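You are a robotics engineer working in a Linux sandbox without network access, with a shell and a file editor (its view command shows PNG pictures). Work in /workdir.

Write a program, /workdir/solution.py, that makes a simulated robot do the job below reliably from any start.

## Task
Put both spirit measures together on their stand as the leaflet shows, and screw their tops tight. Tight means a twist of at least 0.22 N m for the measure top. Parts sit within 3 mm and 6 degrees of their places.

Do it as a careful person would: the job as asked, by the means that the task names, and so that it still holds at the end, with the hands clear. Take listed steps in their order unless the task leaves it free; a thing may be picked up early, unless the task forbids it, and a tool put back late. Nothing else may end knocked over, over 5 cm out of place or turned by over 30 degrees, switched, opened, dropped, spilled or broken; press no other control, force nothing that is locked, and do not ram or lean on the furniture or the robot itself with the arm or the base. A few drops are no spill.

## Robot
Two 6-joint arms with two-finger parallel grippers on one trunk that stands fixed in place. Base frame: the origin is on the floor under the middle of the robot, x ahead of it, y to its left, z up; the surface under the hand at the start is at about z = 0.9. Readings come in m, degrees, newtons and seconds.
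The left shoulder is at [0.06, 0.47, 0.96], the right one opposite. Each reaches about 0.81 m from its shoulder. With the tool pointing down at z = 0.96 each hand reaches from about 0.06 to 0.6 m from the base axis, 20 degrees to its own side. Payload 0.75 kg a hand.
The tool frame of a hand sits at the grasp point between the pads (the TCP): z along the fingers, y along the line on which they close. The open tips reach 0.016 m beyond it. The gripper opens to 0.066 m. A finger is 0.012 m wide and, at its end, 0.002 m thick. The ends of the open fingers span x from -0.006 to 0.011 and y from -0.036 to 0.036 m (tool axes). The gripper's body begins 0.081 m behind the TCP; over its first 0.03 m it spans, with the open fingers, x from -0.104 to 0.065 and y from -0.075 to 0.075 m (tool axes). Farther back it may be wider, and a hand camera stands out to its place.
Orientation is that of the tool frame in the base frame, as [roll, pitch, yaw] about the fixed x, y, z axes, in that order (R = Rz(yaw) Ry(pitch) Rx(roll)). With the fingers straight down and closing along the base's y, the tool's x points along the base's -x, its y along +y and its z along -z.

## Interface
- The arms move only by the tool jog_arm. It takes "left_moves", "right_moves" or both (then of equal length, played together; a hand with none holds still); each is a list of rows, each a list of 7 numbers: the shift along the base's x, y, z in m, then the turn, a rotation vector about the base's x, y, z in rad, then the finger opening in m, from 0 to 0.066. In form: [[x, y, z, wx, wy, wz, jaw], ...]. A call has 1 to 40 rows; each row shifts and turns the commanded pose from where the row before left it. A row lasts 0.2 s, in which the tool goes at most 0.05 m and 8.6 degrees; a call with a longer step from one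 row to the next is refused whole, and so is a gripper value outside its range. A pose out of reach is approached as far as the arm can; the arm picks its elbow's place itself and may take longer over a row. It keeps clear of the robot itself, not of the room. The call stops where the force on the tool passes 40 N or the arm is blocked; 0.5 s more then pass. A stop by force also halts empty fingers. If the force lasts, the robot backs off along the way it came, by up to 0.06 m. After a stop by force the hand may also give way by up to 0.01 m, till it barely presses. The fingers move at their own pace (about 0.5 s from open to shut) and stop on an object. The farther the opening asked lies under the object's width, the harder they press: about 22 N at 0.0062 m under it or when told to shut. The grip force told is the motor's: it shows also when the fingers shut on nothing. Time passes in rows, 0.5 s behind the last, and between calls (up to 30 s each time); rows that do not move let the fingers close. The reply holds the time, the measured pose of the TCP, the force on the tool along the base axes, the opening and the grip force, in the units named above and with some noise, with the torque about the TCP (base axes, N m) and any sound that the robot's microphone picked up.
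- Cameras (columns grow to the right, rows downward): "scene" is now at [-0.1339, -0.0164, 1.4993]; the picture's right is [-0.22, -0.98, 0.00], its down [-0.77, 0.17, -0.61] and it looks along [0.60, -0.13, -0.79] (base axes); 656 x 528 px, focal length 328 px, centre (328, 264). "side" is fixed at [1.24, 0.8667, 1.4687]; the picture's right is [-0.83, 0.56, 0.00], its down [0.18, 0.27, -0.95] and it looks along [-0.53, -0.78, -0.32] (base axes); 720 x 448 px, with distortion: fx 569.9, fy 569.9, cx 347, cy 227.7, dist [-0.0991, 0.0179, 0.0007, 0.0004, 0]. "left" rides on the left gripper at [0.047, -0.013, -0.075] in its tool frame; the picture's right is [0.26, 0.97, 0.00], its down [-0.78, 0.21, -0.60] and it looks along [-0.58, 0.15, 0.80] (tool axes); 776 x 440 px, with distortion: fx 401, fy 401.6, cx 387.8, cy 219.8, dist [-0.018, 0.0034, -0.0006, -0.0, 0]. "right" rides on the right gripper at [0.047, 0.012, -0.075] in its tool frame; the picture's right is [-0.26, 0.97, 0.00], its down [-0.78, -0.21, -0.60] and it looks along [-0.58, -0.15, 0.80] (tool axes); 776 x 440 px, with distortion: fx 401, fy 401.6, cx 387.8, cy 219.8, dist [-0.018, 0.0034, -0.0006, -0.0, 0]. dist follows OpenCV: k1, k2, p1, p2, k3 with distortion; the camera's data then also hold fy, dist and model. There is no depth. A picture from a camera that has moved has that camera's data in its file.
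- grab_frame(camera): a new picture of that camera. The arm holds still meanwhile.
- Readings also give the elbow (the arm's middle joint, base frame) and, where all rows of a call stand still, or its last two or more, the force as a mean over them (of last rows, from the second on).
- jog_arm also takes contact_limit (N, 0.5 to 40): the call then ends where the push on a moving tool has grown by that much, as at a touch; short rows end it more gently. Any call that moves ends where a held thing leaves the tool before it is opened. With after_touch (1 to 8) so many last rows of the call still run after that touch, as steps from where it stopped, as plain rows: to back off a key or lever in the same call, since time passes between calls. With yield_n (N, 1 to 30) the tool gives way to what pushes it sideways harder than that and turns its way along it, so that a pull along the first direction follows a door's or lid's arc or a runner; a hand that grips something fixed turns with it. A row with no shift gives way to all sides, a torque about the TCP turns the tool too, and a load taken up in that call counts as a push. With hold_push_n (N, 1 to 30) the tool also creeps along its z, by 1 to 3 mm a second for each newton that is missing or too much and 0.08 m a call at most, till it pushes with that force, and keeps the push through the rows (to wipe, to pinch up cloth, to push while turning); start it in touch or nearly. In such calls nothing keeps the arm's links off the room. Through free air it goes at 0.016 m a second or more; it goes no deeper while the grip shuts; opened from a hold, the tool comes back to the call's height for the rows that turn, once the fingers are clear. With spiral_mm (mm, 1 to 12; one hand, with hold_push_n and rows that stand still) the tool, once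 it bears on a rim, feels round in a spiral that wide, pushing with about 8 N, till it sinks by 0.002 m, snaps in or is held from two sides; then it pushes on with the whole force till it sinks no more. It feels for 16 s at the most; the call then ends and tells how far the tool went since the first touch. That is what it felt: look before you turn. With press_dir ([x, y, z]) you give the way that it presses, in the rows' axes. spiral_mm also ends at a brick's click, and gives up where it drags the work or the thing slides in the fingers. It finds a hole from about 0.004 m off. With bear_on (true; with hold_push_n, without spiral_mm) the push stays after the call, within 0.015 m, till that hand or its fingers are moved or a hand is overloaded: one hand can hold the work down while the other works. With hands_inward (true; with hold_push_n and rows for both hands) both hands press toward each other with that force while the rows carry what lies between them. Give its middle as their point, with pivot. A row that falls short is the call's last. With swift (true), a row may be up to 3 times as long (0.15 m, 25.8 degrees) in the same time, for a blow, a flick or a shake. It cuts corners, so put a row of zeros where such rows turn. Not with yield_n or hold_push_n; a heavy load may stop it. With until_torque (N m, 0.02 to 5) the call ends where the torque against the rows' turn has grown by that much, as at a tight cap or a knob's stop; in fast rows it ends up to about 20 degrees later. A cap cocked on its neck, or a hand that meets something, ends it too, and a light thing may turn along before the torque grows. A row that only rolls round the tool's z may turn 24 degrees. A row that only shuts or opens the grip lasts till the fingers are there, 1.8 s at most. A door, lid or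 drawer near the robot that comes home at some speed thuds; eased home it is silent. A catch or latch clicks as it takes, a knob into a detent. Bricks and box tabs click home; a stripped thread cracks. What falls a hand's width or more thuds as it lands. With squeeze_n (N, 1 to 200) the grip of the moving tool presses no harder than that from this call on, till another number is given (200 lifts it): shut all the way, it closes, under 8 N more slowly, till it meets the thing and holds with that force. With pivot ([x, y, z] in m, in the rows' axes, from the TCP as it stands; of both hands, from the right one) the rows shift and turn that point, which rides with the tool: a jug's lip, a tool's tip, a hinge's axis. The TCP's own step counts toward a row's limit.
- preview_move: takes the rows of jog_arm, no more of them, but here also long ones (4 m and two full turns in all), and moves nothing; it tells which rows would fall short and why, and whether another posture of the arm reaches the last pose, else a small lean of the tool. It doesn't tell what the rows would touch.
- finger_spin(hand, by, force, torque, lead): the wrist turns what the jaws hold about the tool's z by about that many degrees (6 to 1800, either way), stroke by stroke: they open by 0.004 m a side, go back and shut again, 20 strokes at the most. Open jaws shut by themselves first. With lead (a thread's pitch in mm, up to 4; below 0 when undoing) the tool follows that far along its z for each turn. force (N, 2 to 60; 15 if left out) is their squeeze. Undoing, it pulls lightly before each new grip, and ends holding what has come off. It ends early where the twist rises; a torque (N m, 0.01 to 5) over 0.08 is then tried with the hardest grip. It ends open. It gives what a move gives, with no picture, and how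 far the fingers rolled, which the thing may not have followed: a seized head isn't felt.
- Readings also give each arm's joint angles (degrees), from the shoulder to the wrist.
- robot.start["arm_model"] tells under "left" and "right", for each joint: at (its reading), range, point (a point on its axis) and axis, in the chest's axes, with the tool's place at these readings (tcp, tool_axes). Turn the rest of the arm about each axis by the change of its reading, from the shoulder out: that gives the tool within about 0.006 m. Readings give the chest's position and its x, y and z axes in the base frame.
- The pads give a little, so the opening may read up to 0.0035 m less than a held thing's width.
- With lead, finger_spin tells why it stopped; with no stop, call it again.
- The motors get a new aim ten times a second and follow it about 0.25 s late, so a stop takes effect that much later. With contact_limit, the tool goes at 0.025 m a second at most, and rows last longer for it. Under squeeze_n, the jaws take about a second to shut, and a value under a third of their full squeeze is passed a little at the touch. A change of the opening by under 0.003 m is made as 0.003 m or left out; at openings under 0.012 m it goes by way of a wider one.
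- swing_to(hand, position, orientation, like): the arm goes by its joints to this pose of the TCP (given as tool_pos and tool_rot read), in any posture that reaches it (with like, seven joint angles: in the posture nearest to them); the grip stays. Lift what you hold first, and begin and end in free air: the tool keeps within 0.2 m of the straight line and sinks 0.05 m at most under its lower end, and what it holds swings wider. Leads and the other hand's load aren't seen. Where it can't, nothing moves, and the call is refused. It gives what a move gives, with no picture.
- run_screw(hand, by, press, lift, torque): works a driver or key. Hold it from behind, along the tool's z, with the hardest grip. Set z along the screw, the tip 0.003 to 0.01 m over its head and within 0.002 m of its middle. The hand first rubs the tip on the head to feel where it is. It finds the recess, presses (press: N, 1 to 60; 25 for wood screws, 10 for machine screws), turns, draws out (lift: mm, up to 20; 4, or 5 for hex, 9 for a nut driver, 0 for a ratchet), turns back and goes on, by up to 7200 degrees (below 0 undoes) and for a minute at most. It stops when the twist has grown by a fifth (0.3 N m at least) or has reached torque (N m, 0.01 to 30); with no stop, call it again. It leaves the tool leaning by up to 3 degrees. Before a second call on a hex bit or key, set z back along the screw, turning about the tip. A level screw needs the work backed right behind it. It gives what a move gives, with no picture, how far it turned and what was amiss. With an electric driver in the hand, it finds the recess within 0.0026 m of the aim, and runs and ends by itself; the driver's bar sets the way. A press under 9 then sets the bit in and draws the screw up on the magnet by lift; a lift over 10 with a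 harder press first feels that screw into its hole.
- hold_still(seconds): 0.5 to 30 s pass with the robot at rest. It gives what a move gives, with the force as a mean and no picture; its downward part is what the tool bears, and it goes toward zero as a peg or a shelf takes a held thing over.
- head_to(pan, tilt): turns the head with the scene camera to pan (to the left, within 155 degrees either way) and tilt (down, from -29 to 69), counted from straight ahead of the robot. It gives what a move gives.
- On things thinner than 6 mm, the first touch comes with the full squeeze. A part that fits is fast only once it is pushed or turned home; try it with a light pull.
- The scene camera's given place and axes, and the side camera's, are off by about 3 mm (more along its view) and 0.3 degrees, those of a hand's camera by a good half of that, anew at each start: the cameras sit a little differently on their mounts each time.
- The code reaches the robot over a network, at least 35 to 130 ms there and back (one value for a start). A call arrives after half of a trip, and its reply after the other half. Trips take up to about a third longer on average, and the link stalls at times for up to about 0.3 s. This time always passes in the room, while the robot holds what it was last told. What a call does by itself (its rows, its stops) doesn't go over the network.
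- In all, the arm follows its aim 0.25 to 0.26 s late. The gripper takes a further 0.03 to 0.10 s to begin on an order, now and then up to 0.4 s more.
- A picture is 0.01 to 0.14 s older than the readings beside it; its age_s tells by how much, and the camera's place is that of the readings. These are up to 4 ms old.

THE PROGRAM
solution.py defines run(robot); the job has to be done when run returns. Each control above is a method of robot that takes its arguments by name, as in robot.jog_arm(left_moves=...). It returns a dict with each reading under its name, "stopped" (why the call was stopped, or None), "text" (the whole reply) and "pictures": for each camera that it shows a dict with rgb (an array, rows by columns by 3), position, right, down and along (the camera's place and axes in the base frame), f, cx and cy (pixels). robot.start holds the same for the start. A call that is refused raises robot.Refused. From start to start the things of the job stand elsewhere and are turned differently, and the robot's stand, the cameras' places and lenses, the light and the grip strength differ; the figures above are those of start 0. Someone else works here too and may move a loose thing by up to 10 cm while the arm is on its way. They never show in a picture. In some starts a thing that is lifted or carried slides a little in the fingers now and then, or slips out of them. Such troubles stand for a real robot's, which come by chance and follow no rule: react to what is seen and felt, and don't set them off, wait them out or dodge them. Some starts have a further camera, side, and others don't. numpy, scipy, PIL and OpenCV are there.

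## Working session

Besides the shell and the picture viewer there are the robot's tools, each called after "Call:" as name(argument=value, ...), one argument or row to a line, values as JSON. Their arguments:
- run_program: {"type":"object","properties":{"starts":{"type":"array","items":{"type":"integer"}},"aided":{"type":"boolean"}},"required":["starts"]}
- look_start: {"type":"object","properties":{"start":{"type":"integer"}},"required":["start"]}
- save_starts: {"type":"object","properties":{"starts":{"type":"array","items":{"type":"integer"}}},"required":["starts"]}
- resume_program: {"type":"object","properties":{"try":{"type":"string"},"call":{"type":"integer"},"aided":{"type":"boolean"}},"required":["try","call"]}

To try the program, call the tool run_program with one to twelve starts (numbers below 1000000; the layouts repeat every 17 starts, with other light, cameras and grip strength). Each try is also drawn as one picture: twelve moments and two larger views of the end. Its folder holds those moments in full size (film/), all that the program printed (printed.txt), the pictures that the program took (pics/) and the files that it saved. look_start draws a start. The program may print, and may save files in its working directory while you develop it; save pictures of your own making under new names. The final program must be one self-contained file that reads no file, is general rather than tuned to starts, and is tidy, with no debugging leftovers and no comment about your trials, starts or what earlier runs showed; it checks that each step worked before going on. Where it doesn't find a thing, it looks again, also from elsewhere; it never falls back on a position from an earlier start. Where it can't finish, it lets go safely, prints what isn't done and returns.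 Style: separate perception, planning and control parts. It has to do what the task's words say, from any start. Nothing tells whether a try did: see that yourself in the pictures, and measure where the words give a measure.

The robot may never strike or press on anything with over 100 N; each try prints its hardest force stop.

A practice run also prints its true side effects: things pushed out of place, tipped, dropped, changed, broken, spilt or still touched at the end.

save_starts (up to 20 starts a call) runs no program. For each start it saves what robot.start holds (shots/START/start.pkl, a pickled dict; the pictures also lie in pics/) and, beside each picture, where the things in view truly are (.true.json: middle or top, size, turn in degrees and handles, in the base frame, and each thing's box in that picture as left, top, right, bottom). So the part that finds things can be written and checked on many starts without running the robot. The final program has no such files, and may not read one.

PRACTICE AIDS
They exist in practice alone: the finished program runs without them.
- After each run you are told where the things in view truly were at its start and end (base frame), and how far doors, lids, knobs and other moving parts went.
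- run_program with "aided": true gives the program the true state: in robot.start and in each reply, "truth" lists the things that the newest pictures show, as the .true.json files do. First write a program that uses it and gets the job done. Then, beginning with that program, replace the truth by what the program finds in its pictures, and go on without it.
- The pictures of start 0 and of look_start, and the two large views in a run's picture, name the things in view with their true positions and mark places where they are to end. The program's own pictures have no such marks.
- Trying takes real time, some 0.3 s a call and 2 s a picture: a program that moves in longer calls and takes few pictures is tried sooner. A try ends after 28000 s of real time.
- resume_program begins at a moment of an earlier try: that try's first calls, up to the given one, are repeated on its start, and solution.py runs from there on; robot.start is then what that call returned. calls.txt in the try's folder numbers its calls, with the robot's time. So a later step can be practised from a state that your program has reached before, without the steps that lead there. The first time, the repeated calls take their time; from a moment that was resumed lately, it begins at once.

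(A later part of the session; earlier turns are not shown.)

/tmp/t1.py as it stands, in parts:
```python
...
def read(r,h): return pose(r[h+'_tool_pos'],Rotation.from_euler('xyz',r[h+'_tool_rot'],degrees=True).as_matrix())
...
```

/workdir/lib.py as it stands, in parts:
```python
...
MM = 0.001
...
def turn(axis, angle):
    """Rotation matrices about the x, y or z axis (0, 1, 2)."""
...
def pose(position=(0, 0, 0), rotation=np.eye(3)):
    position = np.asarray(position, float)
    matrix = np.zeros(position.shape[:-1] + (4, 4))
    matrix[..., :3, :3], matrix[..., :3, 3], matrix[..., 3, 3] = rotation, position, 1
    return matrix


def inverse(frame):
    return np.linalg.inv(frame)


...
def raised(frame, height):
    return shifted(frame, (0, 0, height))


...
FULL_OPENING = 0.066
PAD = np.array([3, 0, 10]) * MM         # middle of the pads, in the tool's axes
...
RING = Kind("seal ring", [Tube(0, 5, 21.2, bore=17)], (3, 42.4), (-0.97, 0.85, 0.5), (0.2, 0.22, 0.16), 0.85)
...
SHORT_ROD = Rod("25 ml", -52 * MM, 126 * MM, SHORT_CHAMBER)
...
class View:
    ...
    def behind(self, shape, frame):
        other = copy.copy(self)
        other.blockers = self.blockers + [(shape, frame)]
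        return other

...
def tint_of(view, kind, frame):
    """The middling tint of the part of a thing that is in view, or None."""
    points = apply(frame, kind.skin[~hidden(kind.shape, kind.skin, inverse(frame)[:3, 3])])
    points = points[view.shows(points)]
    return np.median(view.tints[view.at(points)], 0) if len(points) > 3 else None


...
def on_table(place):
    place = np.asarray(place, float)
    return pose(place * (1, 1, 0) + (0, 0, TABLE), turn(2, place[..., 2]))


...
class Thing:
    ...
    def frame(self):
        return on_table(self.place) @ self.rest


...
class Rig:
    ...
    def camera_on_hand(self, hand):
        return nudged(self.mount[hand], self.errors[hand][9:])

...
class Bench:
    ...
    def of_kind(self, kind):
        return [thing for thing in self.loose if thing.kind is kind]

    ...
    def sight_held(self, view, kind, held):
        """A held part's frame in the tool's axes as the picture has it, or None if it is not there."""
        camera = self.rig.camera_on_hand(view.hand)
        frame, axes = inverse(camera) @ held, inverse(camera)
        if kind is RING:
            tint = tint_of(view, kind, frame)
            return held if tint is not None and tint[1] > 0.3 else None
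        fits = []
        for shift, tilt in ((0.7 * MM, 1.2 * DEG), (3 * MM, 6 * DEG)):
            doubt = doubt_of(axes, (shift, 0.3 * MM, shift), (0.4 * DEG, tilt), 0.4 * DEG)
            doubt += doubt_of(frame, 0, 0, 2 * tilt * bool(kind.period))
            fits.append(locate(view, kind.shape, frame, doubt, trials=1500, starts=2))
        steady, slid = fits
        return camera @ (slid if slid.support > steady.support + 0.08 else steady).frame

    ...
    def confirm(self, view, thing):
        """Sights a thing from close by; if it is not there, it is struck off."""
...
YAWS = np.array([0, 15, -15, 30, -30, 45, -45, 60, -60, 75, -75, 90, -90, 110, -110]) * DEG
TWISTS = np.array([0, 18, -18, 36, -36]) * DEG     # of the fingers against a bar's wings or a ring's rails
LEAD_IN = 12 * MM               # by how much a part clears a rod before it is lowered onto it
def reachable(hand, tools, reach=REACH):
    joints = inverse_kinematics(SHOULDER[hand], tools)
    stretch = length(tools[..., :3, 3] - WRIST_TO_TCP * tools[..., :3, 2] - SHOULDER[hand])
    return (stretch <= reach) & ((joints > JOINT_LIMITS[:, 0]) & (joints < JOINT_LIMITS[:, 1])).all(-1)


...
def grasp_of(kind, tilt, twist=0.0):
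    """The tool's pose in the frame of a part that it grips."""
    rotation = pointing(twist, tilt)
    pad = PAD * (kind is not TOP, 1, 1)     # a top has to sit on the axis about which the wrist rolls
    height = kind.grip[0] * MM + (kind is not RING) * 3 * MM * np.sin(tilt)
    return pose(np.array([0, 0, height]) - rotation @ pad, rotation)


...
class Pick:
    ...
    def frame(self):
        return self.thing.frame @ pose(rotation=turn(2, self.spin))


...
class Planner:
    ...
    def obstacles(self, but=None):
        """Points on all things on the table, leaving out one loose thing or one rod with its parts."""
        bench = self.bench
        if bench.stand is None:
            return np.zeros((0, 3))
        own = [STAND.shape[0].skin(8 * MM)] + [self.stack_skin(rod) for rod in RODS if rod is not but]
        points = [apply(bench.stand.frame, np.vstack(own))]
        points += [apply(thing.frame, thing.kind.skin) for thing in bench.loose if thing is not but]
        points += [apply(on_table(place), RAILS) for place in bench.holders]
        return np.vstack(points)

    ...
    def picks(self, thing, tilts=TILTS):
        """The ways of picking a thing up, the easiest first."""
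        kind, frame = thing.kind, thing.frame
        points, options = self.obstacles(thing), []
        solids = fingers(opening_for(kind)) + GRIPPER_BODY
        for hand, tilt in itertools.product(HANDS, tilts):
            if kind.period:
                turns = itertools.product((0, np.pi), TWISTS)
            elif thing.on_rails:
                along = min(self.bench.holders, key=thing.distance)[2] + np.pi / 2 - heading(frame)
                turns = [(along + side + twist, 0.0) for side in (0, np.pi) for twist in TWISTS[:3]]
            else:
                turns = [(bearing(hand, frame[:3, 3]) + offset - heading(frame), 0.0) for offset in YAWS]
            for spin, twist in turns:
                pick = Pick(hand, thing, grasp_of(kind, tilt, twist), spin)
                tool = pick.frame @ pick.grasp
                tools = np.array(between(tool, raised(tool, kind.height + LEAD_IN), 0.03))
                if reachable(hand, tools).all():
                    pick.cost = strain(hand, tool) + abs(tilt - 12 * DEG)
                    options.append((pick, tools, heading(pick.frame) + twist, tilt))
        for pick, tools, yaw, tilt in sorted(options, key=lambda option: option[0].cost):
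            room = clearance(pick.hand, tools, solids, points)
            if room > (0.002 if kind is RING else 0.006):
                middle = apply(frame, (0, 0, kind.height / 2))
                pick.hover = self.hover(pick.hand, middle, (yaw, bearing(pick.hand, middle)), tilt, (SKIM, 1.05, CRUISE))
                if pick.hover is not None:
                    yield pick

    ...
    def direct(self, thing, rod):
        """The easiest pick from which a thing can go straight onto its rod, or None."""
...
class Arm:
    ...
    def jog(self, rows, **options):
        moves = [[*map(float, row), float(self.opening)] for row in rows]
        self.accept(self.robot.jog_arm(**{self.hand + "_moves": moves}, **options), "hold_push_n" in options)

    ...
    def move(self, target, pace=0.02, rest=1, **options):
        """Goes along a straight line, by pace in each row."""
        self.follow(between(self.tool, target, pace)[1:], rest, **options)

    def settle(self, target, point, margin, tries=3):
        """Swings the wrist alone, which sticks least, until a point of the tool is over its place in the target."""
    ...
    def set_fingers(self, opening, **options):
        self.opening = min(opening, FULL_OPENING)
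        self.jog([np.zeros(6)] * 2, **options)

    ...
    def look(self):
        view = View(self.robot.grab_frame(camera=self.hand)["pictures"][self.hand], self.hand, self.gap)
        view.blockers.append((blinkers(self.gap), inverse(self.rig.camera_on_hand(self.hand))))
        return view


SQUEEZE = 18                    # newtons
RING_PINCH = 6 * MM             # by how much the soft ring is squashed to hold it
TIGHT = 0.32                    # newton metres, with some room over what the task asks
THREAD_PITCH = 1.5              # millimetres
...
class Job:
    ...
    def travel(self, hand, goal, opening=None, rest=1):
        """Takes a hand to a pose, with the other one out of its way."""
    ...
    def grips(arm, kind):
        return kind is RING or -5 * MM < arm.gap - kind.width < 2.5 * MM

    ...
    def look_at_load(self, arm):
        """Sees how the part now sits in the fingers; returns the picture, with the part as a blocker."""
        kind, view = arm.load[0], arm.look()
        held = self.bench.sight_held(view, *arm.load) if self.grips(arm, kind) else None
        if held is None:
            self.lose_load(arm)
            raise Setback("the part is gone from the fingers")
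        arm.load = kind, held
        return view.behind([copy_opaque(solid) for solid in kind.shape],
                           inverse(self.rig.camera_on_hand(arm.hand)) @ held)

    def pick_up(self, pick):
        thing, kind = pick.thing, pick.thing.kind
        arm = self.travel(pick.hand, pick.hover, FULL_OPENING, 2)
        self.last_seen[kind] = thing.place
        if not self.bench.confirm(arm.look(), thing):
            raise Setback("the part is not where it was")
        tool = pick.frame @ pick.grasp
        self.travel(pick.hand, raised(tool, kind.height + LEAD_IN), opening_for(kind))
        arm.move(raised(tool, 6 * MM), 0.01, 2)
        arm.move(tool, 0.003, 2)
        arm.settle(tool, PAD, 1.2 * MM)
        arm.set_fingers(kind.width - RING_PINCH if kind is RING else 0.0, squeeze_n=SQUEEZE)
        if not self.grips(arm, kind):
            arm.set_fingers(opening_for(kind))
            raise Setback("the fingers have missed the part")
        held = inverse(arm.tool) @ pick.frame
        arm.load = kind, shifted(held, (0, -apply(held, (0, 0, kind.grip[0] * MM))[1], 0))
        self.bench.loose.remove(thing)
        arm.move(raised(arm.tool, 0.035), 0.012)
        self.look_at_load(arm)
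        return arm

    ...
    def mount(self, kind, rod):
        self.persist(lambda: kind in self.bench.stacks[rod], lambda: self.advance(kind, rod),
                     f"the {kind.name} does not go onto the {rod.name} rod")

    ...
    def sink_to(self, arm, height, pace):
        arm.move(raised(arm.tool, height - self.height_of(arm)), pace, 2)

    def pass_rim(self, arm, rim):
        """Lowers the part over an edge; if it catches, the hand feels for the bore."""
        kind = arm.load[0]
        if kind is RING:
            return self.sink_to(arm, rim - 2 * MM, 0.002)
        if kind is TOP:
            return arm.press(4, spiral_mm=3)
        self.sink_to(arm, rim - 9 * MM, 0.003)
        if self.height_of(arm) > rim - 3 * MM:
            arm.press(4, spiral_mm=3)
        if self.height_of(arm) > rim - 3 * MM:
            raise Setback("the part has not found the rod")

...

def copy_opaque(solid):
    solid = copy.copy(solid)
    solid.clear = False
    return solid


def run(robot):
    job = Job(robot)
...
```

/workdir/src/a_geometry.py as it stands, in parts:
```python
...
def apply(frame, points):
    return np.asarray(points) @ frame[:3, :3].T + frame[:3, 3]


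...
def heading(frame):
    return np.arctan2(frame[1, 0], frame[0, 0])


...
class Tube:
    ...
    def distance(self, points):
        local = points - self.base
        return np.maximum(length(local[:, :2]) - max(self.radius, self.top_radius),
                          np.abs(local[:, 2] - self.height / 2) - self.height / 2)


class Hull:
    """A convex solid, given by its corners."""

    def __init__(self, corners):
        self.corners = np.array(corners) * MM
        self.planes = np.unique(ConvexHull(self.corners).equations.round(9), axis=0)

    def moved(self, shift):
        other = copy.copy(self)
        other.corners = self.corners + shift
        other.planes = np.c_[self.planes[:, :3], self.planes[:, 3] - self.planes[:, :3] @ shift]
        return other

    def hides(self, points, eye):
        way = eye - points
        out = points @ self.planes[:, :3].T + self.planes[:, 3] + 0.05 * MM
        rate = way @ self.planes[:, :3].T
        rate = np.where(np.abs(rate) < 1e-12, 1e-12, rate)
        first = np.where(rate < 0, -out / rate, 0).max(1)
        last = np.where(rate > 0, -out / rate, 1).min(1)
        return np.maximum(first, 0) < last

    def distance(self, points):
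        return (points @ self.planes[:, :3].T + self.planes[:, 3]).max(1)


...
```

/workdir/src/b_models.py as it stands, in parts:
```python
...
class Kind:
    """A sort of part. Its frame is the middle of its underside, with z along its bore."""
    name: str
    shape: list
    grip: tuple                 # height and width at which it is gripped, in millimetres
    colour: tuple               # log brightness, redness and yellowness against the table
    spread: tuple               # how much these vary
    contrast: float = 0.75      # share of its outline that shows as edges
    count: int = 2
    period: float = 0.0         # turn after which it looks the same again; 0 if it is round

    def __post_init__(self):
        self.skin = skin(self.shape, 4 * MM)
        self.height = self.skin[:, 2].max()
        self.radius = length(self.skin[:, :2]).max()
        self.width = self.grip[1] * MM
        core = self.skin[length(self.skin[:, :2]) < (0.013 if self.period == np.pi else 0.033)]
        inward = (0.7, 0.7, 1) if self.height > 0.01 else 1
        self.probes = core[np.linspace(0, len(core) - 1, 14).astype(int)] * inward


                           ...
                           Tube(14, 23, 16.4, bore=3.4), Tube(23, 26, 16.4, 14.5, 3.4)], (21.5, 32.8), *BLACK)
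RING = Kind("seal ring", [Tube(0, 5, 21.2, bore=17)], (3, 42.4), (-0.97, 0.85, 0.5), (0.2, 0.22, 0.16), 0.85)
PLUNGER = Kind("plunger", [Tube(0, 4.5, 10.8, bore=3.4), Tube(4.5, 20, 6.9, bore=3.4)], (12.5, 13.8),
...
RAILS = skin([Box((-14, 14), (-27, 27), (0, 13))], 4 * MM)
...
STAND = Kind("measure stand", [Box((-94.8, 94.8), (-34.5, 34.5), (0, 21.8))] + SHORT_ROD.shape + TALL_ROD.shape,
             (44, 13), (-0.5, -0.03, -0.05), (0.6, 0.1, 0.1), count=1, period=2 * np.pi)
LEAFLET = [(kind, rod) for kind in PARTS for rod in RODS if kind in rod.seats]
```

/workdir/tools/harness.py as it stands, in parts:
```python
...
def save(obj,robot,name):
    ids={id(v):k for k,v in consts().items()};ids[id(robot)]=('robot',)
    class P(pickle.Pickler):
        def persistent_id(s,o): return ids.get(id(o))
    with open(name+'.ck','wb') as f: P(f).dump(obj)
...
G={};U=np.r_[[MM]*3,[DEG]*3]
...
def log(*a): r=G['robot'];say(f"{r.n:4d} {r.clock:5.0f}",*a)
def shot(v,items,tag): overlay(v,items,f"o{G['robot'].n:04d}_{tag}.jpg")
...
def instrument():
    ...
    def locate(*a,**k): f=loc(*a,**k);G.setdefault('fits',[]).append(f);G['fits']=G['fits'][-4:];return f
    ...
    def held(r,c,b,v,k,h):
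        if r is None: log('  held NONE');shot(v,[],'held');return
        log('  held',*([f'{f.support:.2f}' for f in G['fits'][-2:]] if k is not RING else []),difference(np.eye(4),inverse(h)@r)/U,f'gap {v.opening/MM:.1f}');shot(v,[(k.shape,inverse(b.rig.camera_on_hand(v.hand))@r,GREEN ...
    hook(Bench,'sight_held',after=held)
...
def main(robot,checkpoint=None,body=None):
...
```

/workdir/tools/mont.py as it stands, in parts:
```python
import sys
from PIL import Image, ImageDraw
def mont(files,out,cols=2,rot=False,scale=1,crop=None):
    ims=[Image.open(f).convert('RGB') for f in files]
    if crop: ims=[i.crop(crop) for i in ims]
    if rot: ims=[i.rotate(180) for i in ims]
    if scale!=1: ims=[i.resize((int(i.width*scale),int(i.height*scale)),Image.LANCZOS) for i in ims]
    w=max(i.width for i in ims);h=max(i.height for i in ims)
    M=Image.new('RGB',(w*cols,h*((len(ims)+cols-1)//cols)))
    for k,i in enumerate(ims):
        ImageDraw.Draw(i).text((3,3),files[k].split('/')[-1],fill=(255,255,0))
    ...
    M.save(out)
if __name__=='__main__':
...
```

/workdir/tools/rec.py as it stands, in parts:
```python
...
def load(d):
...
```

Call:
resume_program(
  try="017_start8",
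  call=282,
  aided=true,
)

```text
start 8: the program ran to its end; ended at 590 s after 14 calls; force stops 0; side effects: none; picture: runs/019_start8/film.png
truly, at the start (base frame, m): measure stand middle [0.421, -0.023, 0.976], turned 93.0 degrees; push bar middle [0.309, 0.153, 0.906], turned -86.0 degrees; spring middle [0.34, 0.081, 0.909], turned 93.0 degrees; valve body middle [0.433, -0.282, 0.913], turned 5.0 degrees; seal ring middle [0.45, -0.46, 0.915], turned -104.0 degrees; plunger middle [0.418, 0.172, 0.91], turned 26.0 degrees; short chamber middle [0.312, 0.296, 0.921], turned 152.0 degrees; cork collar middle [0.457, -0.358, 0.91], turned 167.0 degrees; push bar middle [0.33, -0.01, 0.906], turned 125.0 degrees; spring middle [0.362, 0.151, 0.909], turned 37.0 degrees; valve body middle [0.282, -0.591, 0.913], turned -17.0 degrees; seal ring middle [0.433, -0.533, 0.915], turned -104.0 degrees; plunger middle [0.398, -0.175, 0.91], turned 51.0 degrees; tall chamber middle [0.471, -0.609, 0.934], turned 5.0 degrees; cork collar middle [0.346, -0.176, 0.91], turned 177.0 degrees; measure top middle [0.305, -0.288, 0.918], turned 70.0 degrees
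truly, at the end (base frame, m): measure stand middle [0.322, -0.112, 0.976], turned 85.0 degrees; push bar middle [0.326, -0.06, 0.928], turned -97.0 degrees; spring middle [0.317, -0.164, 0.943], turned 62.0 degrees; valve body middle [0.326, -0.06, 0.966], turned 36.0 degrees; seal ring middle [0.331, -0.53, 0.902], turned -116.0 degrees; plunger middle [0.418, 0.172, 0.91], turned 26.0 degrees; short chamber middle [0.312, 0.296, 0.921], turned 152.0 degrees; cork collar middle [0.457, -0.358, 0.91], turned 167.0 degrees; push bar middle [0.318, -0.164, 0.928], turned 86.0 degrees; spring middle [0.326, -0.061, 0.943], turned 20.0 degrees; valve body middle [0.317, -0.164, 0.966], turned 61.0 degrees; seal ring middle [0.447, -0.534, 0.915], turned -92.0 degrees; plunger middle [0.371, -0.272, 0.91], turned 42.0 degrees; tall chamber middle [0.471, -0.609, 0.934], turned 5.0 degrees; cork collar middle [0.368, -0.34, 0.91], turned 154.0 degrees; measure top middle [0.305, -0.288, 0.918], turned 70.0 degrees
Cannot finish: stopped in row 4 (right hand): the held thing left the tool; the commanded pose is now the measured one
Not done: seal ring on the 25 ml rod, seal ring on the 50 ml rod, plunger on the 25 ml rod, plunger on the 50 ml rod, short chamber on the 25 ml rod, tall chamber on the 50 ml rod, measure top on the 25 ml rod, measure top on the 50 ml rod, cork collar on the 25 ml rod, cork collar on the 50 ml rod
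```

```bash
cd /workdir/runs/019_start8; cat log.txt | cut -c1-170; cat calls.txt | tail -15; python ../../tools/mont.py o*_held.jpg -c 2 -s 1 --crop 200 0 600 300; ls pics film
```

```text
 282     0 pick seal ring right [ 449.3 -458.6] [ 3. 10.]
 284   570   see 1.06 [-0.2  0.5 -0.3] 
 289   578 !! Setback pick_up stopped in row 4 (right hand): the held thing left the tool; the commanded pose is now the measured one
 293   583   let go z 4.1 gap 27.8
 295   586   down [ 329.4 -529. ]
 296   590 end cpu 1
282 565.3 s grab_frame
283 569.6 s jog_arm
284 569.6 s grab_frame
285 571.4 s jog_arm
286 572.6 s jog_arm
287 574.2 s jog_arm
288 576.3 s jog_arm
289 578.0 s jog_arm
290 580.4 s jog_arm
291 580.4 s grab_frame
292 582.0 s jog_arm
293 583.4 s jog_arm
294 585.4 s jog_arm
295 586.3 s jog_arm
296 589.5 s jog_arm
film:
00_565s.png
01_565s.png
02_565s.png
03_565s.png
04_565s.png
05_565s.png
06_590s.png
07_590s.png
08_590s.png
09_590s.png
10_590s.png
11_590s.png

pics:
323_right.json
323_right.png
325_right.json
325_right.png
332_right.json
332_right.png
```

View /workdir/view/m.png

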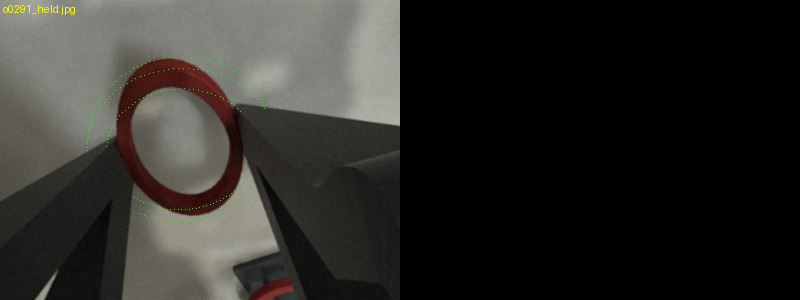

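```bash
cd /workdir; cat > solution.py <<'E'
import sys; sys.path[:0]=['/workdir','/workdir/tools']
import harness,lib
from lib import *
from harness import log,shot
def body(j):
    R=j.robot
    def snap(arm,held,tag):
        v=arm.look();shot(v,[(RING.shape,inverse(j.rig.camera_on_hand(v.hand))@held,(0,255,0))],'held')
        log(tag,arm.reply[arm.hand+'_grasp_force'],arm.gap,arm.tool[2,3]*1000,str(arm.reply['stopped'])[:60])
    def mv(arm,t,p):
        try: arm.move(t,p,2)
        except Setback: pass
    for k,thing in enumerate(j.bench.of_kind(RING)):
        pick=j.planner.direct(thing,SHORT_ROD)
        arm=j.travel(pick.hand,pick.hover,FULL_OPENING,2);j.bench.confirm(arm.look(),thing)
        if k==0:
            tool=raised(pick.frame@pick.grasp,-0.003);opening=0.06;shut=0.024
        else:
            tool=pick.frame@pose(rotation=turn(2,-np.pi/2))@pose((0,0.019,0.002))@grasp_of(RING,0);opening=0.014;shut=0.0
            if not reachable(arm.hand,tool): log('unreach')
        j.travel(pick.hand,raised(tool,0.02),opening)
        arm.move(raised(tool,0.006),0.01,2);arm.move(tool,0.003,2);arm.settle(tool,PAD,1.2*MM)
        snap(arm,inverse(arm.tool)@thing.frame,'open')
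        arm.set_fingers(shut,squeeze_n=18)
        held=inverse(arm.tool)@thing.frame
        snap(arm,held,'shut')
        mv(arm,raised(arm.tool,0.012),0.004);snap(arm,held,'lift')
        R.hold_still(seconds=2);snap(arm,held,'2s')
        mv(arm,raised(arm.tool,0.012),0.012);snap(arm,held,'lift2')
        R.hold_still(seconds=6);snap(arm,held,'6s')
        mv(arm,raised(tool,0.001),0.01);arm.set_fingers(opening);mv(arm,raised(tool,0.03),0.01)
def run(robot): harness.main(robot,'017_start8/c0282',body=body)
E
```

```text
(no output)
```

Call:
resume_program(
  try="017_start8",
  call=282,
)

```text
start 8: the program ran to its end; ended at 625 s after 39 calls; force stops 0; side effects: none; picture: runs/020_start8/film.png
truly, at the start (base frame, m): measure stand middle [0.421, -0.023, 0.976], turned 93.0 degrees; push bar middle [0.309, 0.153, 0.906], turned -86.0 degrees; spring middle [0.34, 0.081, 0.909], turned 93.0 degrees; valve body middle [0.433, -0.282, 0.913], turned 5.0 degrees; seal ring middle [0.45, -0.46, 0.915], turned -104.0 degrees; plunger middle [0.418, 0.172, 0.91], turned 26.0 degrees; short chamber middle [0.312, 0.296, 0.921], turned 152.0 degrees; cork collar middle [0.457, -0.358, 0.91], turned 167.0 degrees; push bar middle [0.33, -0.01, 0.906], turned 125.0 degrees; spring middle [0.362, 0.151, 0.909], turned 37.0 degrees; valve body middle [0.282, -0.591, 0.913], turned -17.0 degrees; seal ring middle [0.433, -0.533, 0.915], turned -104.0 degrees; plunger middle [0.398, -0.175, 0.91], turned 51.0 degrees; tall chamber middle [0.471, -0.609, 0.934], turned 5.0 degrees; cork collar middle [0.346, -0.176, 0.91], turned 177.0 degrees; measure top middle [0.305, -0.288, 0.918], turned 70.0 degrees
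truly, at the end (base frame, m): measure stand middle [0.322, -0.112, 0.976], turned 85.0 degrees; push bar middle [0.326, -0.06, 0.928], turned -97.0 degrees; spring middle [0.317, -0.164, 0.943], turned 62.0 degrees; valve body middle [0.326, -0.06, 0.966], turned 36.0 degrees; seal ring middle [0.454, -0.458, 0.915], turned -95.0 degrees; plunger middle [0.418, 0.172, 0.91], turned 26.0 degrees; short chamber middle [0.312, 0.296, 0.921], turned 152.0 degrees; cork collar middle [0.457, -0.358, 0.91], turned 167.0 degrees; push bar middle [0.318, -0.164, 0.928], turned 86.0 degrees; spring middle [0.326, -0.061, 0.943], turned 20.0 degrees; valve body middle [0.317, -0.164, 0.966], turned 61.0 degrees; seal ring middle [0.446, -0.539, 0.914], turned -91.0 degrees; plunger middle [0.371, -0.272, 0.91], turned 42.0 degrees; tall chamber middle [0.471, -0.609, 0.934], turned 5.0 degrees; cork collar middle [0.368, -0.34, 0.91], turned 154.0 degrees; measure top middle [0.305, -0.288, 0.918], turned 70.0 degrees
Not done: seal ring on the 25 ml rod, seal ring on the 50 ml rod, plunger on the 25 ml rod, plunger on the 50 ml rod, short chamber on the 25 ml rod, tall chamber on the 50 ml rod, measure top on the 25 ml rod, measure top on the 50 ml rod, cork collar on the 25 ml rod, cork collar on the 50 ml rod
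```

```bash
cd /workdir/runs/020_start8; cat log.txt | cut -c1-170; python ../../tools/mont.py o*_held.jpg -c 4 -s 1 --crop 220 0 580 280
```

```text
 284   570   see 1.03 [-0.3  0.4 -0.3] 
 288   574 open 0.1 0.0594 923.796340184172 None
 290   576 shut 14.6 0.0273 921.9060641779134 None
 292   578 lift 12.6 0.0265 932.9707726351118 None
 294   581 2s 12.6 0.0265 932.9707726351118 None
 296   582 lift2 12.1 0.0265 945.4683889334989 None
 298   589 6s 12.1 0.0265 945.4683889334989 None
 303   596   see 0.00 [11.   0.8  1.8] []
 307   602 open 0.1 0.014 928.2799455092007 None
 309   604 shut 1.0 0.0005 927.9574003075807 None
 311   606 lift 0.1 0.0003 937.3371545644626 None
 313   608 2s 0.1 0.0003 937.3371545644626 None
 315   610 lift2 0.2 0.0003 949.2131591687869 None
 317   616 6s 0.2 0.0003 949.2131591687869 None
 321   625 end cpu 2
```

View /workdir/view/m.png

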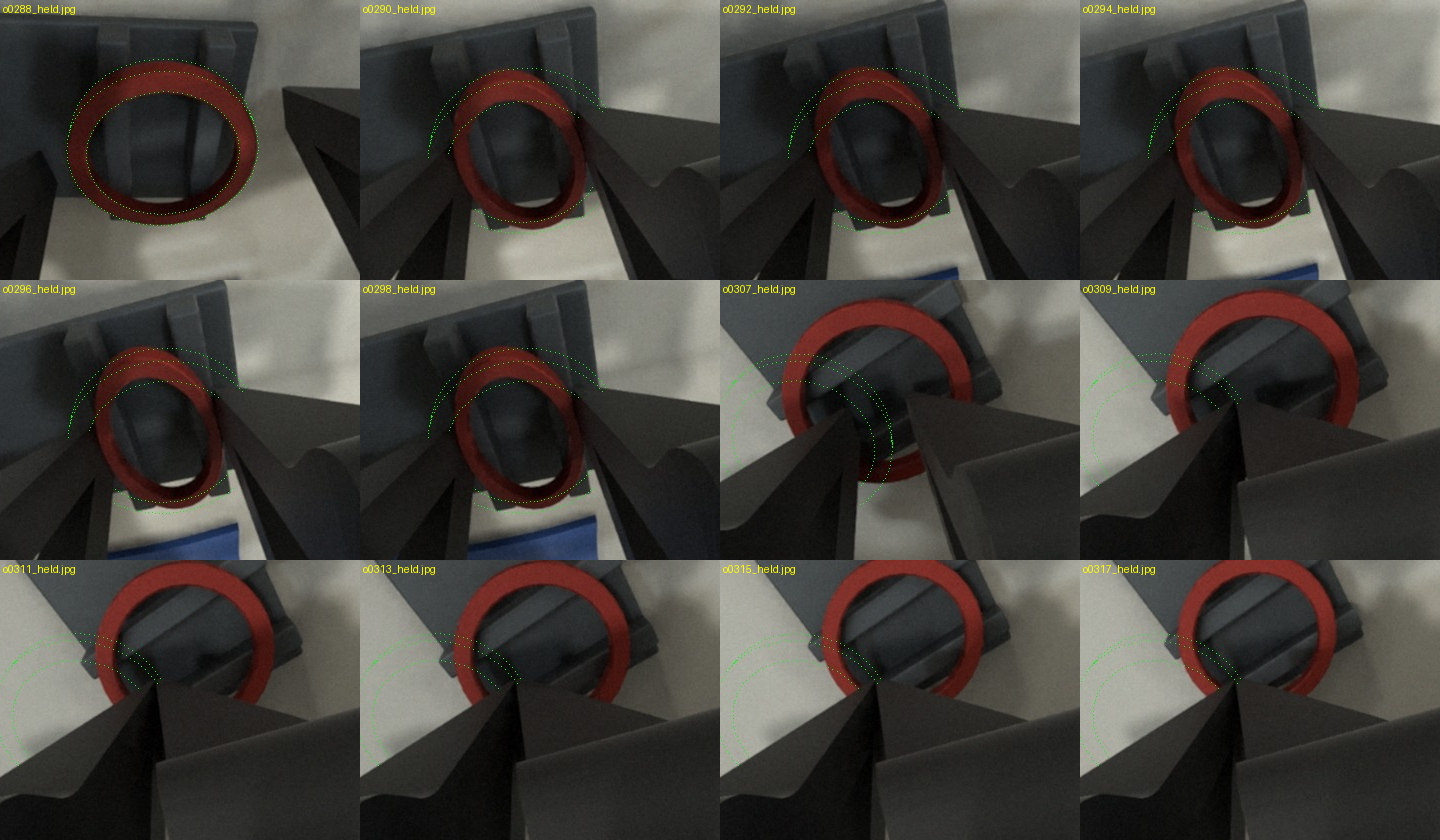

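```bash
cd /workdir; python - <<'E'
s=open('solution.py').read()
a=s.index("        if k==0:");b=s.index("        j.travel(pick.hand,raised")
s=s[:a]+'''        if k==1:
            tool=pick.frame@pose(rotation=turn(2,-np.pi/2))@pose((0,0,0.001))@grasp_of(RING,0);opening=0.06;shut=0.0
        else:
            tool=pick.frame@pose(rotation=turn(2,-np.pi/2))@pose((0,0.019,0.002))@grasp_of(RING,0);opening=0.016;shut=0.0
'''+s[b:]
s=s.replace("arm.set_fingers(shut,squeeze_n=18)","arm.set_fingers(shut,squeeze_n=(18,3)[k])")
open('solution.py','w').write(s)
E
```

```text
(no output)
```

Call:
resume_program(
  try="017_start8",
  call=282,
)

```text
start 8: the program ran to its end; ended at 631 s after 39 calls; force stops 0; side effects: none; picture: runs/021_start8/film.png
truly, at the start (base frame, m): measure stand middle [0.421, -0.023, 0.976], turned 93.0 degrees; push bar middle [0.309, 0.153, 0.906], turned -86.0 degrees; spring middle [0.34, 0.081, 0.909], turned 93.0 degrees; valve body middle [0.433, -0.282, 0.913], turned 5.0 degrees; seal ring middle [0.45, -0.46, 0.915], turned -104.0 degrees; plunger middle [0.418, 0.172, 0.91], turned 26.0 degrees; short chamber middle [0.312, 0.296, 0.921], turned 152.0 degrees; cork collar middle [0.457, -0.358, 0.91], turned 167.0 degrees; push bar middle [0.33, -0.01, 0.906], turned 125.0 degrees; spring middle [0.362, 0.151, 0.909], turned 37.0 degrees; valve body middle [0.282, -0.591, 0.913], turned -17.0 degrees; seal ring middle [0.433, -0.533, 0.915], turned -104.0 degrees; plunger middle [0.398, -0.175, 0.91], turned 51.0 degrees; tall chamber middle [0.471, -0.609, 0.934], turned 5.0 degrees; cork collar middle [0.346, -0.176, 0.91], turned 177.0 degrees; measure top middle [0.305, -0.288, 0.918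], turned 70.0 degrees
truly, at the end (base frame, m): measure stand middle [0.322, -0.112, 0.976], turned 85.0 degrees; push bar middle [0.326, -0.06, 0.928], turned -97.0 degrees; spring middle [0.317, -0.164, 0.943], turned 62.0 degrees; valve body middle [0.326, -0.06, 0.966], turned 36.0 degrees; seal ring middle [0.45, -0.458, 0.915], turned -100.0 degrees; plunger middle [0.418, 0.172, 0.91], turned 26.0 degrees; short chamber middle [0.312, 0.296, 0.921], turned 152.0 degrees; cork collar middle [0.457, -0.358, 0.91], turned 167.0 degrees; push bar middle [0.318, -0.164, 0.928], turned 86.0 degrees; spring middle [0.326, -0.061, 0.943], turned 20.0 degrees; valve body middle [0.317, -0.164, 0.966], turned 61.0 degrees; seal ring middle [0.437, -0.532, 0.915], turned -104.0 degrees; plunger middle [0.371, -0.272, 0.91], turned 42.0 degrees; tall chamber middle [0.471, -0.609, 0.934], turned 5.0 degrees; cork collar middle [0.368, -0.34, 0.91], turned 154.0 degrees; measure top middle [0.305, -0.288, 0.918], turned 70.0 degrees
Not done: seal ring on the 25 ml rod, seal ring on the 50 ml rod, plunger on the 25 ml rod, plunger on the 50 ml rod, short chamber on the 25 ml rod, tall chamber on the 50 ml rod, measure top on the 25 ml rod, measure top on the 50 ml rod, cork collar on the 25 ml rod, cork collar on the 50 ml rod
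```

```bash
cd /workdir/runs/021_start8; cat log.txt | cut -c1-170; python ../../tools/mont.py o*_held.jpg -c 4 -s .8 --crop 180 0 620 300
```

```text
 284   570   see 1.03 [-0.1  0.5 -0.4] 
 288   576 open 0.1 0.0151 928.4330114735527 None
 290   578 shut 17.8 0.0043 927.9347360280116 None
 292   580 lift 17.4 0.0043 937.2166546740531 None
 294   583 2s 17.4 0.0043 937.2166546740531 None
 296   584 lift2 17.8 0.0043 949.5912137722637 None
 298   591 6s 17.8 0.0043 949.5912137722637 None
 303   599   see 1.00 [3.4 0.9 0.3] 
 307   606 open 0.0 0.0599 926.4171881830682 None
 309   609 shut 2.5 0.0254 924.716995735396 None
 311   612 lift 5.3 0.0213 938.2911776139631 None
 313   614 2s 5.3 0.0213 938.2911776139631 None
 315   616 lift2 4.9 0.0219 948.2725095663511 None
 317   622 6s 4.9 0.0219 948.2725095663511 None
 321   631 end cpu 2
```

View /workdir/view/m.png

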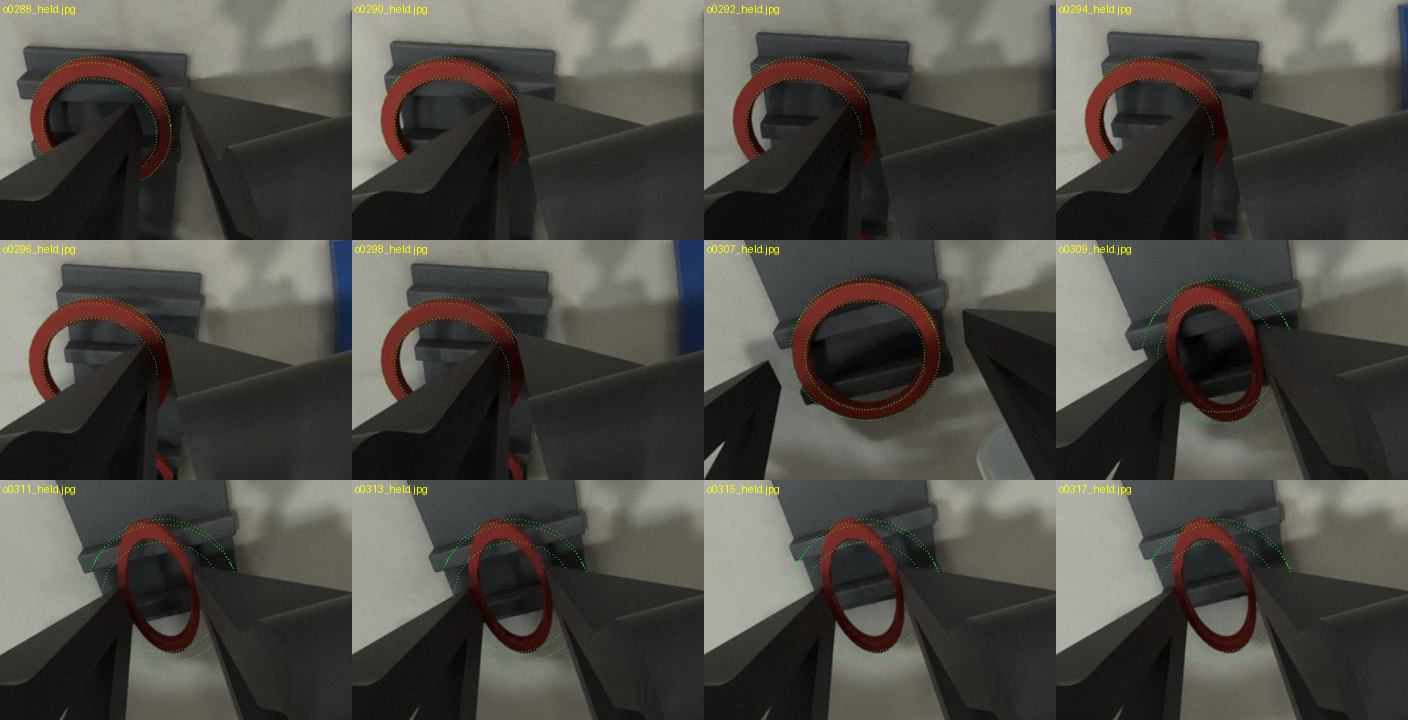

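```bash
cd /workdir
cat > /tmp/a.py <<'E'
import sys; sys.path[:0]=['/workdir','/workdir/tools']
from rec import load
import numpy as np
np.set_printoptions(precision=1,suppress=True,linewidth=200)
R=load('runs/017_start8');prev=None
for n,(name,kw,r) in enumerate(R[:283]):
    if name!='jog_arm': continue
    h='left' if 'left_moves' in kw else 'right';m=np.array(kw[h+'_moves'])
    if prev and np.abs(m[:,:6]).max()==0 and 'hold_push_n' not in kw:
        print(n,h,f"dt {r['clock']-prev['clock']:.1f}",f"gap {prev[h+'_finger_gap']*1e3:.0f}->{r[h+'_finger_gap']*1e3:.0f}",(np.array(r[h+'_tool_pos'])-prev[h+'_tool_pos'])*1e3,'lastmove',pm[:,:3].sum(0)*1e3,len(pm))
    prev=r;pm=m
E
python /tmp/a.py
```

```text
81 left dt 1.9 gap 47->23 [-0.6  0.1  0. ] lastmove [ 1.  1. -0.] 2
96 left dt 1.1 gap 23->36 [3.8 1.9 0.2] lastmove [-0.   0.1 -6.8] 5
106 right dt 1.8 gap 46->24 [-0.4  0.1 -0.7] lastmove [-0.6  0.  -6.9] 5
113 right dt 2.0 gap 24->35 [ 1.1 -2.2  0.6] lastmove [-0.1 -0.  -7.2] 5
120 right dt 1.8 gap 46->23 [-3.2  0.5 -0.2] lastmove [ 0.5 -1.3 -6.7] 5
127 right dt 2.4 gap 23->36 [-0.1  0.3  0.1] lastmove [-0.1 -0.1 -5.2] 4
134 right dt 1.7 gap 36->13 [ 0.5  0.  -0.1] lastmove [ 2.  -2.2 -7.1] 5
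141 right dt 2.0 gap 13->26 [ 0.  -0.1  0. ] lastmove [-0.1 -0.  -6.8] 5
147 right dt 1.2 gap 30->14 [ 0.  -0.1  0.1] lastmove [ 33.4  37.6 -47.2] 14
149 right dt 2.0 gap 14->30 [0.4 0.4 0.1] lastmove [-75.5 -67.1  10.1] 15
158 left dt 1.2 gap 30->14 [1.8 0.  1.4] lastmove [ 22.6 -47.5 -46.9] 14
160 left dt 1.2 gap 14->31 [-7.8 -3.5  0.3] lastmove [-80.2 -32.   12.8] 13
172 right dt 1.7 gap 46->23 [ 0.4  0.1 -0.9] lastmove [ 1.6  2.3 -4.4] 4
187 right dt 2.0 gap 23->36 [-0.5  0.4  0. ] lastmove [ -0.1  -0.1 -20.1] 5
197 right dt 1.7 gap 39->18 [-3.4  1.5 -0.4] lastmove [ 1.7 -1.1 -0.4] 2
211 right dt 1.4 gap 18->30 [0. 0. 0.] lastmove [ -0.1   0.  -11.4] 4
222 left dt 1.8 gap 40->18 [-0.4 -0.3 -0.1] lastmove [1.7 1.4 0.2] 2
237 left dt 1.1 gap 18->30 [ 0.7  0.9 -1.4] lastmove [-0.   0.  -9.3] 4
247 right dt 1.7 gap 55->32 [-0.1  0.3 -1.8] lastmove [ 0.5  0.6 -6.7] 5
257 right dt 1.4 gap 32->45 [0.5 0.4 0. ] lastmove [  0.5   0.5 -65.1] 11
266 right dt 1.7 gap 55->32 [ 0.8 -1.3 -0.8] lastmove [-0.3 -1.6 -7.8] 5
279 right dt 2.2 gap 32->45 [-0.3 -0.2  0.3] lastmove [ -0.1  -0.1 -37.7] 6
```

```bash
cd /workdir; python - <<'E'
def sub(p,*pairs):
    s=open(p).read()
    for a,b in pairs:
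        assert s.count(a)==1,(p,a,s.count(a))
        s=s.replace(a,b)
    open(p,'w').write(s)
open('tools/ed.py','w').write('''def sub(p,*pairs):
    p='/workdir/'+p;s=open(p).read()
    for a,b in pairs:
        assert s.count(a)==1,(p,a,s.count(a))
        s=s.replace(a,b)
    open(p,'w').write(s)
''')
sub('src/a_geometry.py',('''class Hull:
''','''class Oval:
    """A tube that is squashed along y to a share of its width."""

    def __init__(self, tube, share):
        self.tube, self.scale = tube, np.array([1, share, 1])

    def edges(self, eye, step):
        return [values * self.scale for values in self.tube.edges(eye / self.scale, step)]

    def hides(self, points, eye):
        return self.tube.hides(points / self.scale, eye / self.scale)


class Hull:
'''))
sub('src/b_models.py',('''if it is round

''','''if it is round
    squash: float = 1.0         # share of its width that is left of it in a grip

'''),('''        self.width = self.grip[1] * MM
''','''        self.width = self.grip[1] * MM
        self.gripped = self.shape if self.squash == 1 else [Oval(self.shape[0], self.squash)]
        self.envelope = [Hull(self.skin * (1, self.squash, 1) / MM)]
'''),('''(3, 42.4), (-0.97, 0.85, 0.5), (0.2, 0.22, 0.16), 0.85)''','''(4, 42.4), (-0.97, 0.85, 0.5), (0.2, 0.22, 0.16), 0.85,
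            squash=0.5)'''),('(44, 13), (-0.5','(48, 13), (-0.5'))
sub('src/d_world2.py',('''        if kind is RING:
            tint = tint_of(view, kind, frame)
            return held if tint is not None and tint[1] > 0.3 else None
''',''),('''            fits.append(locate(view, kind.shape, frame, doubt, trials=1500''','''            fits.append(locate(view, kind.gripped, frame, doubt, trials=1500'''))
sub('src/e_plan.py',('''                along = min(self.bench.holders, key=thing.distance)[2] + np.pi / 2 - heading(frame)
                turns = [(along + side + twist, 0.0) for side in (0, np.pi) for twist in TWISTS[:3]]
''','''                along = min(self.bench.holders, key=thing.distance)[2] - heading(frame)
                turns = [(along, 0.0), (along + np.pi, 0.0)]    # the fingers close in between the rails
'''),("# of the fingers against a bar's wings or a ring's rails","# of the fingers against a bar's wings"),
("if room > (0.002 if kind is RING else 0.006):","if room > 0.006:"),
("points += [apply(on_table(place), RAILS) for place in bench.holders]","""points += [apply(on_table(place), RAILS) for place in bench.holders
                   if not (isinstance(but, Thing) and but.on_rails and but.distance(place) < 0.02)]"""))
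sub('src/g_job.py',('''RING_PINCH = 6 * MM             # by how much the soft ring is squashed to hold it
''',''),('return kind is RING or -5 * MM < arm.gap - kind.width < 2.5 * MM','return -5 * MM < arm.gap - kind.width * kind.squash < 2.5 * MM'),
('''        return view.behind([copy_opaque(solid) for solid in kind.shape],
                           inverse(self.rig.camera_on_hand(arm.hand)) @ held)''','''        return view.behind(kind.envelope, inverse(self.rig.camera_on_hand(arm.hand)) @ held)'''),
('''        arm.set_fingers(kind.width - RING_PINCH if kind is RING else 0.0, squeeze_n=SQUEEZE)
''','''        arm.set_fingers(0.0, squeeze_n=SQUEEZE)
        if kind is RING:
            arm.jog([np.zeros(6)] * 5)      # it takes a while to give
'''),('''def copy_opaque(solid):
    solid = copy.copy(solid)
    solid.clear = False
    return solid


''',''),('return self.sink_to(arm, rim - 2 * MM, 0.002)','return self.sink_to(arm, rim + 2 * MM, 0.002)'))
sub('tools/harness.py',("*([f'{f.support:.2f}' for f in G['fits'][-2:]] if k is not RING else [])","*[f'{f.support:.2f}' for f in G['fits'][-2:]]"),("[(k.shape,inverse(b.rig","[(k.gripped,inverse(b.rig"))
E
sh tools/build.sh; cat tools/allplan.sh tools/simplan.py | head -60
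cat > solution.py <<'E'
import sys; sys.path[:0]=['/workdir','/workdir/tools']
import harness,lib
from lib import *
from harness import log,shot
def body(j):
    lib.ATTEMPTS=3
    for kind, rod in LEAFLET[:12]: j.mount(kind, rod)
    harness.save(j,j.robot,f'c{j.robot.n:04d}')
def run(robot): harness.main(robot,'017_start8/c0282',body=body)
E
```

```text
export OMP_NUM_THREADS=1; cd /workdir; (timeout 500 python3 tools/simplan.py 0 1 2 3 4 5 6 7 > /tmp/a.txt 2>&1 &  timeout 500 python3 tools/simplan.py 8 9 10 11 12 13 14 15 16 > /tmp/b.txt 2>&1; wait); cat /tmp/a.txt /tmp/b.txt
python3 tools/mont.py $(for i in $(seq 0 16); do echo view/plan$i.png; done) -c 3
import sys; sys.path[:0]=['/workdir','/workdir/tools']
from lib import *
from truth import things
import os,pickle,time,plot
K={k.name:k for k in PARTS};ims=[]
for s in map(int,sys.argv[1:]):
    b=Bench(None);P=Planner(b);t0=time.time()
    if s<12:
        e,st,L=pickle.load(open(f'view/lay{s}.pkl','rb'));b.stand=Thing(STAND,st);b.loose=[Thing(K[n],p) for n,p in L];b.chart([])
        b.bare,b.unknown,_=pickle.load(open(f'view/chart{s}.pkl','rb'))
    else:
        T=things(s);pl=lambda t:np.r_[t['centre'][:2],t['yaw']*DEG]
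        b.stand=[Thing(STAND,pl(t)) for t in T if 'stand' in t['name']][0];b.loose=[Thing(K[t['name']],pl(t)) for t in T if t['name'] in K];b.chart([])
        g=np.vstack([b.bare,b.unknown]);sd=ConvexHull(b.bare).equations;m=(g@sd[:,:2].T+sd[:,2]).max(1)<.012;b.bare,b.unknown=g[m],g[~m]
    im=plot.canvas()
    for p in b.bare: im[plot.px(p)[::-1]]=(0,200,0)
    for t in b.loose+[b.stand]: plot.draw(im,t.kind.name,t.place[:2],t.place[2])
    if 'SEED' in os.environ: rng=np.random.default_rng(int(os.environ['SEED'])+s);b.stand.place[2]+=np.pi*rng.integers(2)
    h=P.main_hand();log=[]
    def ferry(t,useful,avoid=(),h=h):
        r=P.ferry(t,h,useful,avoid)
        if r is None: log.append('NOFERRY '+t.kind.name);return False
        pk,spot=r;f=P.setting_down(pk.hand,t.kind,inverse(pk.grasp),spot,t);cv2.arrowedLine(im,plot.px(t.place),plot.px(spot),(0,0,255) if len(avoid) else (255,0,0),1,tipLength=.1);t.place,t.rest=place_of(f),np.eye(4);log.append('f'+pk.hand[0]);return True
    def mount(kind,rod):
        c=[t for t in b.loose if t.kind is kind]
        if c:
            o=[p for p in (P.direct(t,rod) for t in c) if p]
            if not o:
                hs=P.mounters(kind,rod)
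                if hs and ferry(min(c,key=lambda t:length(t.place[:2]-b.stand.place[:2])),lambda t:P.direct(t,rod),h=h if h in hs else hs[0]): o=[p for p in (P.direct(t,rod) for t in c) if p]
            if not o: log.append('-');return False
            p=min(o,key=lambda p:p.cost);m=P.mounting(p.hand,kind,inverse(p.grasp),rod);b.loose.remove(p.thing);log.append(f'{p.hand[0].upper()}{np.arccos(-p.grasp[2,2])/DEG:.0f}'+(f'^{(m.release-rod.seats[kind])/MM:.0f}' if m.release>rod.seats[kind] else ''))
        b.stacks[rod].append(kind);return True
    mount(BAR,max(RODS,key=lambda r:length(apply(b.stand.frame,r.at(0))-SHOULDER[h])));goal=P.stand_goal(h)
    if goal is None: log.append('NOGOAL')
    else:
        for t in P.in_the_way(goal): ferry(t,lambda t:t not in P.in_the_way(goal) and next(P.picks(t),None),[P.sweep(goal,.01)])
        for k in range(8):
            if P.within_reach(h,b.stand.place): break
            d=P.drag(goal)
            if d is None: log.append('NODRAG');break
            hand,rod,way,shift=d;log.append('D'+hand[0])
            for j in range(10):
                F=b.stand.frame;A=apply(F,rod.at(0))+shift/10;dy=(shift/10)@F[:3,1]*np.sign(rod.offset)/.244;y=b.stand.place[2]+dy;b.stand.place=np.r_[A[:2]-rod.offset*np.array([np.cos(y),np.sin(y)]),y]
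            plot.draw(im,'measure stand',b.stand.place[:2],b.stand.place[2])
    t1=time.time()
    for kind,rod in LEAFLET:
        if kind not in b.stacks[rod] and not mount(kind,rod): b.stacks[rod].append(kind);log.append('FAIL')
    print(s,' '.join(log),f'{t1-t0:.0f}s {time.time()-t1:.0f}s',flush=True);cv2.putText(im,str(s),(4,16),0,.6,(0,0,0),1);cv2.imwrite(f'view/plan{s}.png',im)
```

Call:
resume_program(
  try="017_start8",
  call=282,
  aided=true,
)

```text
start 8: the program ran to its end; ended at 565 s after 0 calls; force stops 0; side effects: none; picture: runs/022_start8/film.png
truly, at the start (base frame, m): measure stand middle [0.421, -0.023, 0.976], turned 93.0 degrees; push bar middle [0.309, 0.153, 0.906], turned -86.0 degrees; spring middle [0.34, 0.081, 0.909], turned 93.0 degrees; valve body middle [0.433, -0.282, 0.913], turned 5.0 degrees; seal ring middle [0.45, -0.46, 0.915], turned -104.0 degrees; plunger middle [0.418, 0.172, 0.91], turned 26.0 degrees; short chamber middle [0.312, 0.296, 0.921], turned 152.0 degrees; cork collar middle [0.457, -0.358, 0.91], turned 167.0 degrees; push bar middle [0.33, -0.01, 0.906], turned 125.0 degrees; spring middle [0.362, 0.151, 0.909], turned 37.0 degrees; valve body middle [0.282, -0.591, 0.913], turned -17.0 degrees; seal ring middle [0.433, -0.533, 0.915], turned -104.0 degrees; plunger middle [0.398, -0.175, 0.91], turned 51.0 degrees; tall chamber middle [0.471, -0.609, 0.934], turned 5.0 degrees; cork collar middle [0.346, -0.176, 0.91], turned 177.0 degrees; measure top middle [0.305, -0.288, 0.918], turned 70.0 degrees
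truly, at the end (base frame, m): measure stand middle [0.322, -0.112, 0.976], turned 85.0 degrees; push bar middle [0.326, -0.06, 0.928], turned -97.0 degrees; spring middle [0.317, -0.164, 0.943], turned 62.0 degrees; valve body middle [0.326, -0.06, 0.966], turned 36.0 degrees; seal ring middle [0.45, -0.46, 0.915], turned -104.0 degrees; plunger middle [0.418, 0.172, 0.91], turned 26.0 degrees; short chamber middle [0.312, 0.296, 0.921], turned 152.0 degrees; cork collar middle [0.457, -0.358, 0.91], turned 167.0 degrees; push bar middle [0.318, -0.164, 0.928], turned 86.0 degrees; spring middle [0.326, -0.061, 0.943], turned 20.0 degrees; valve body middle [0.317, -0.164, 0.966], turned 61.0 degrees; seal ring middle [0.433, -0.533, 0.915], turned -104.0 degrees; plunger middle [0.371, -0.272, 0.91], turned 42.0 degrees; tall chamber middle [0.471, -0.609, 0.934], turned 5.0 degrees; cork collar middle [0.368, -0.34, 0.91], turned 154.0 degrees; measure top middle [0.305, -0.288, 0.918], turned 70.0 degrees
CRASH
```

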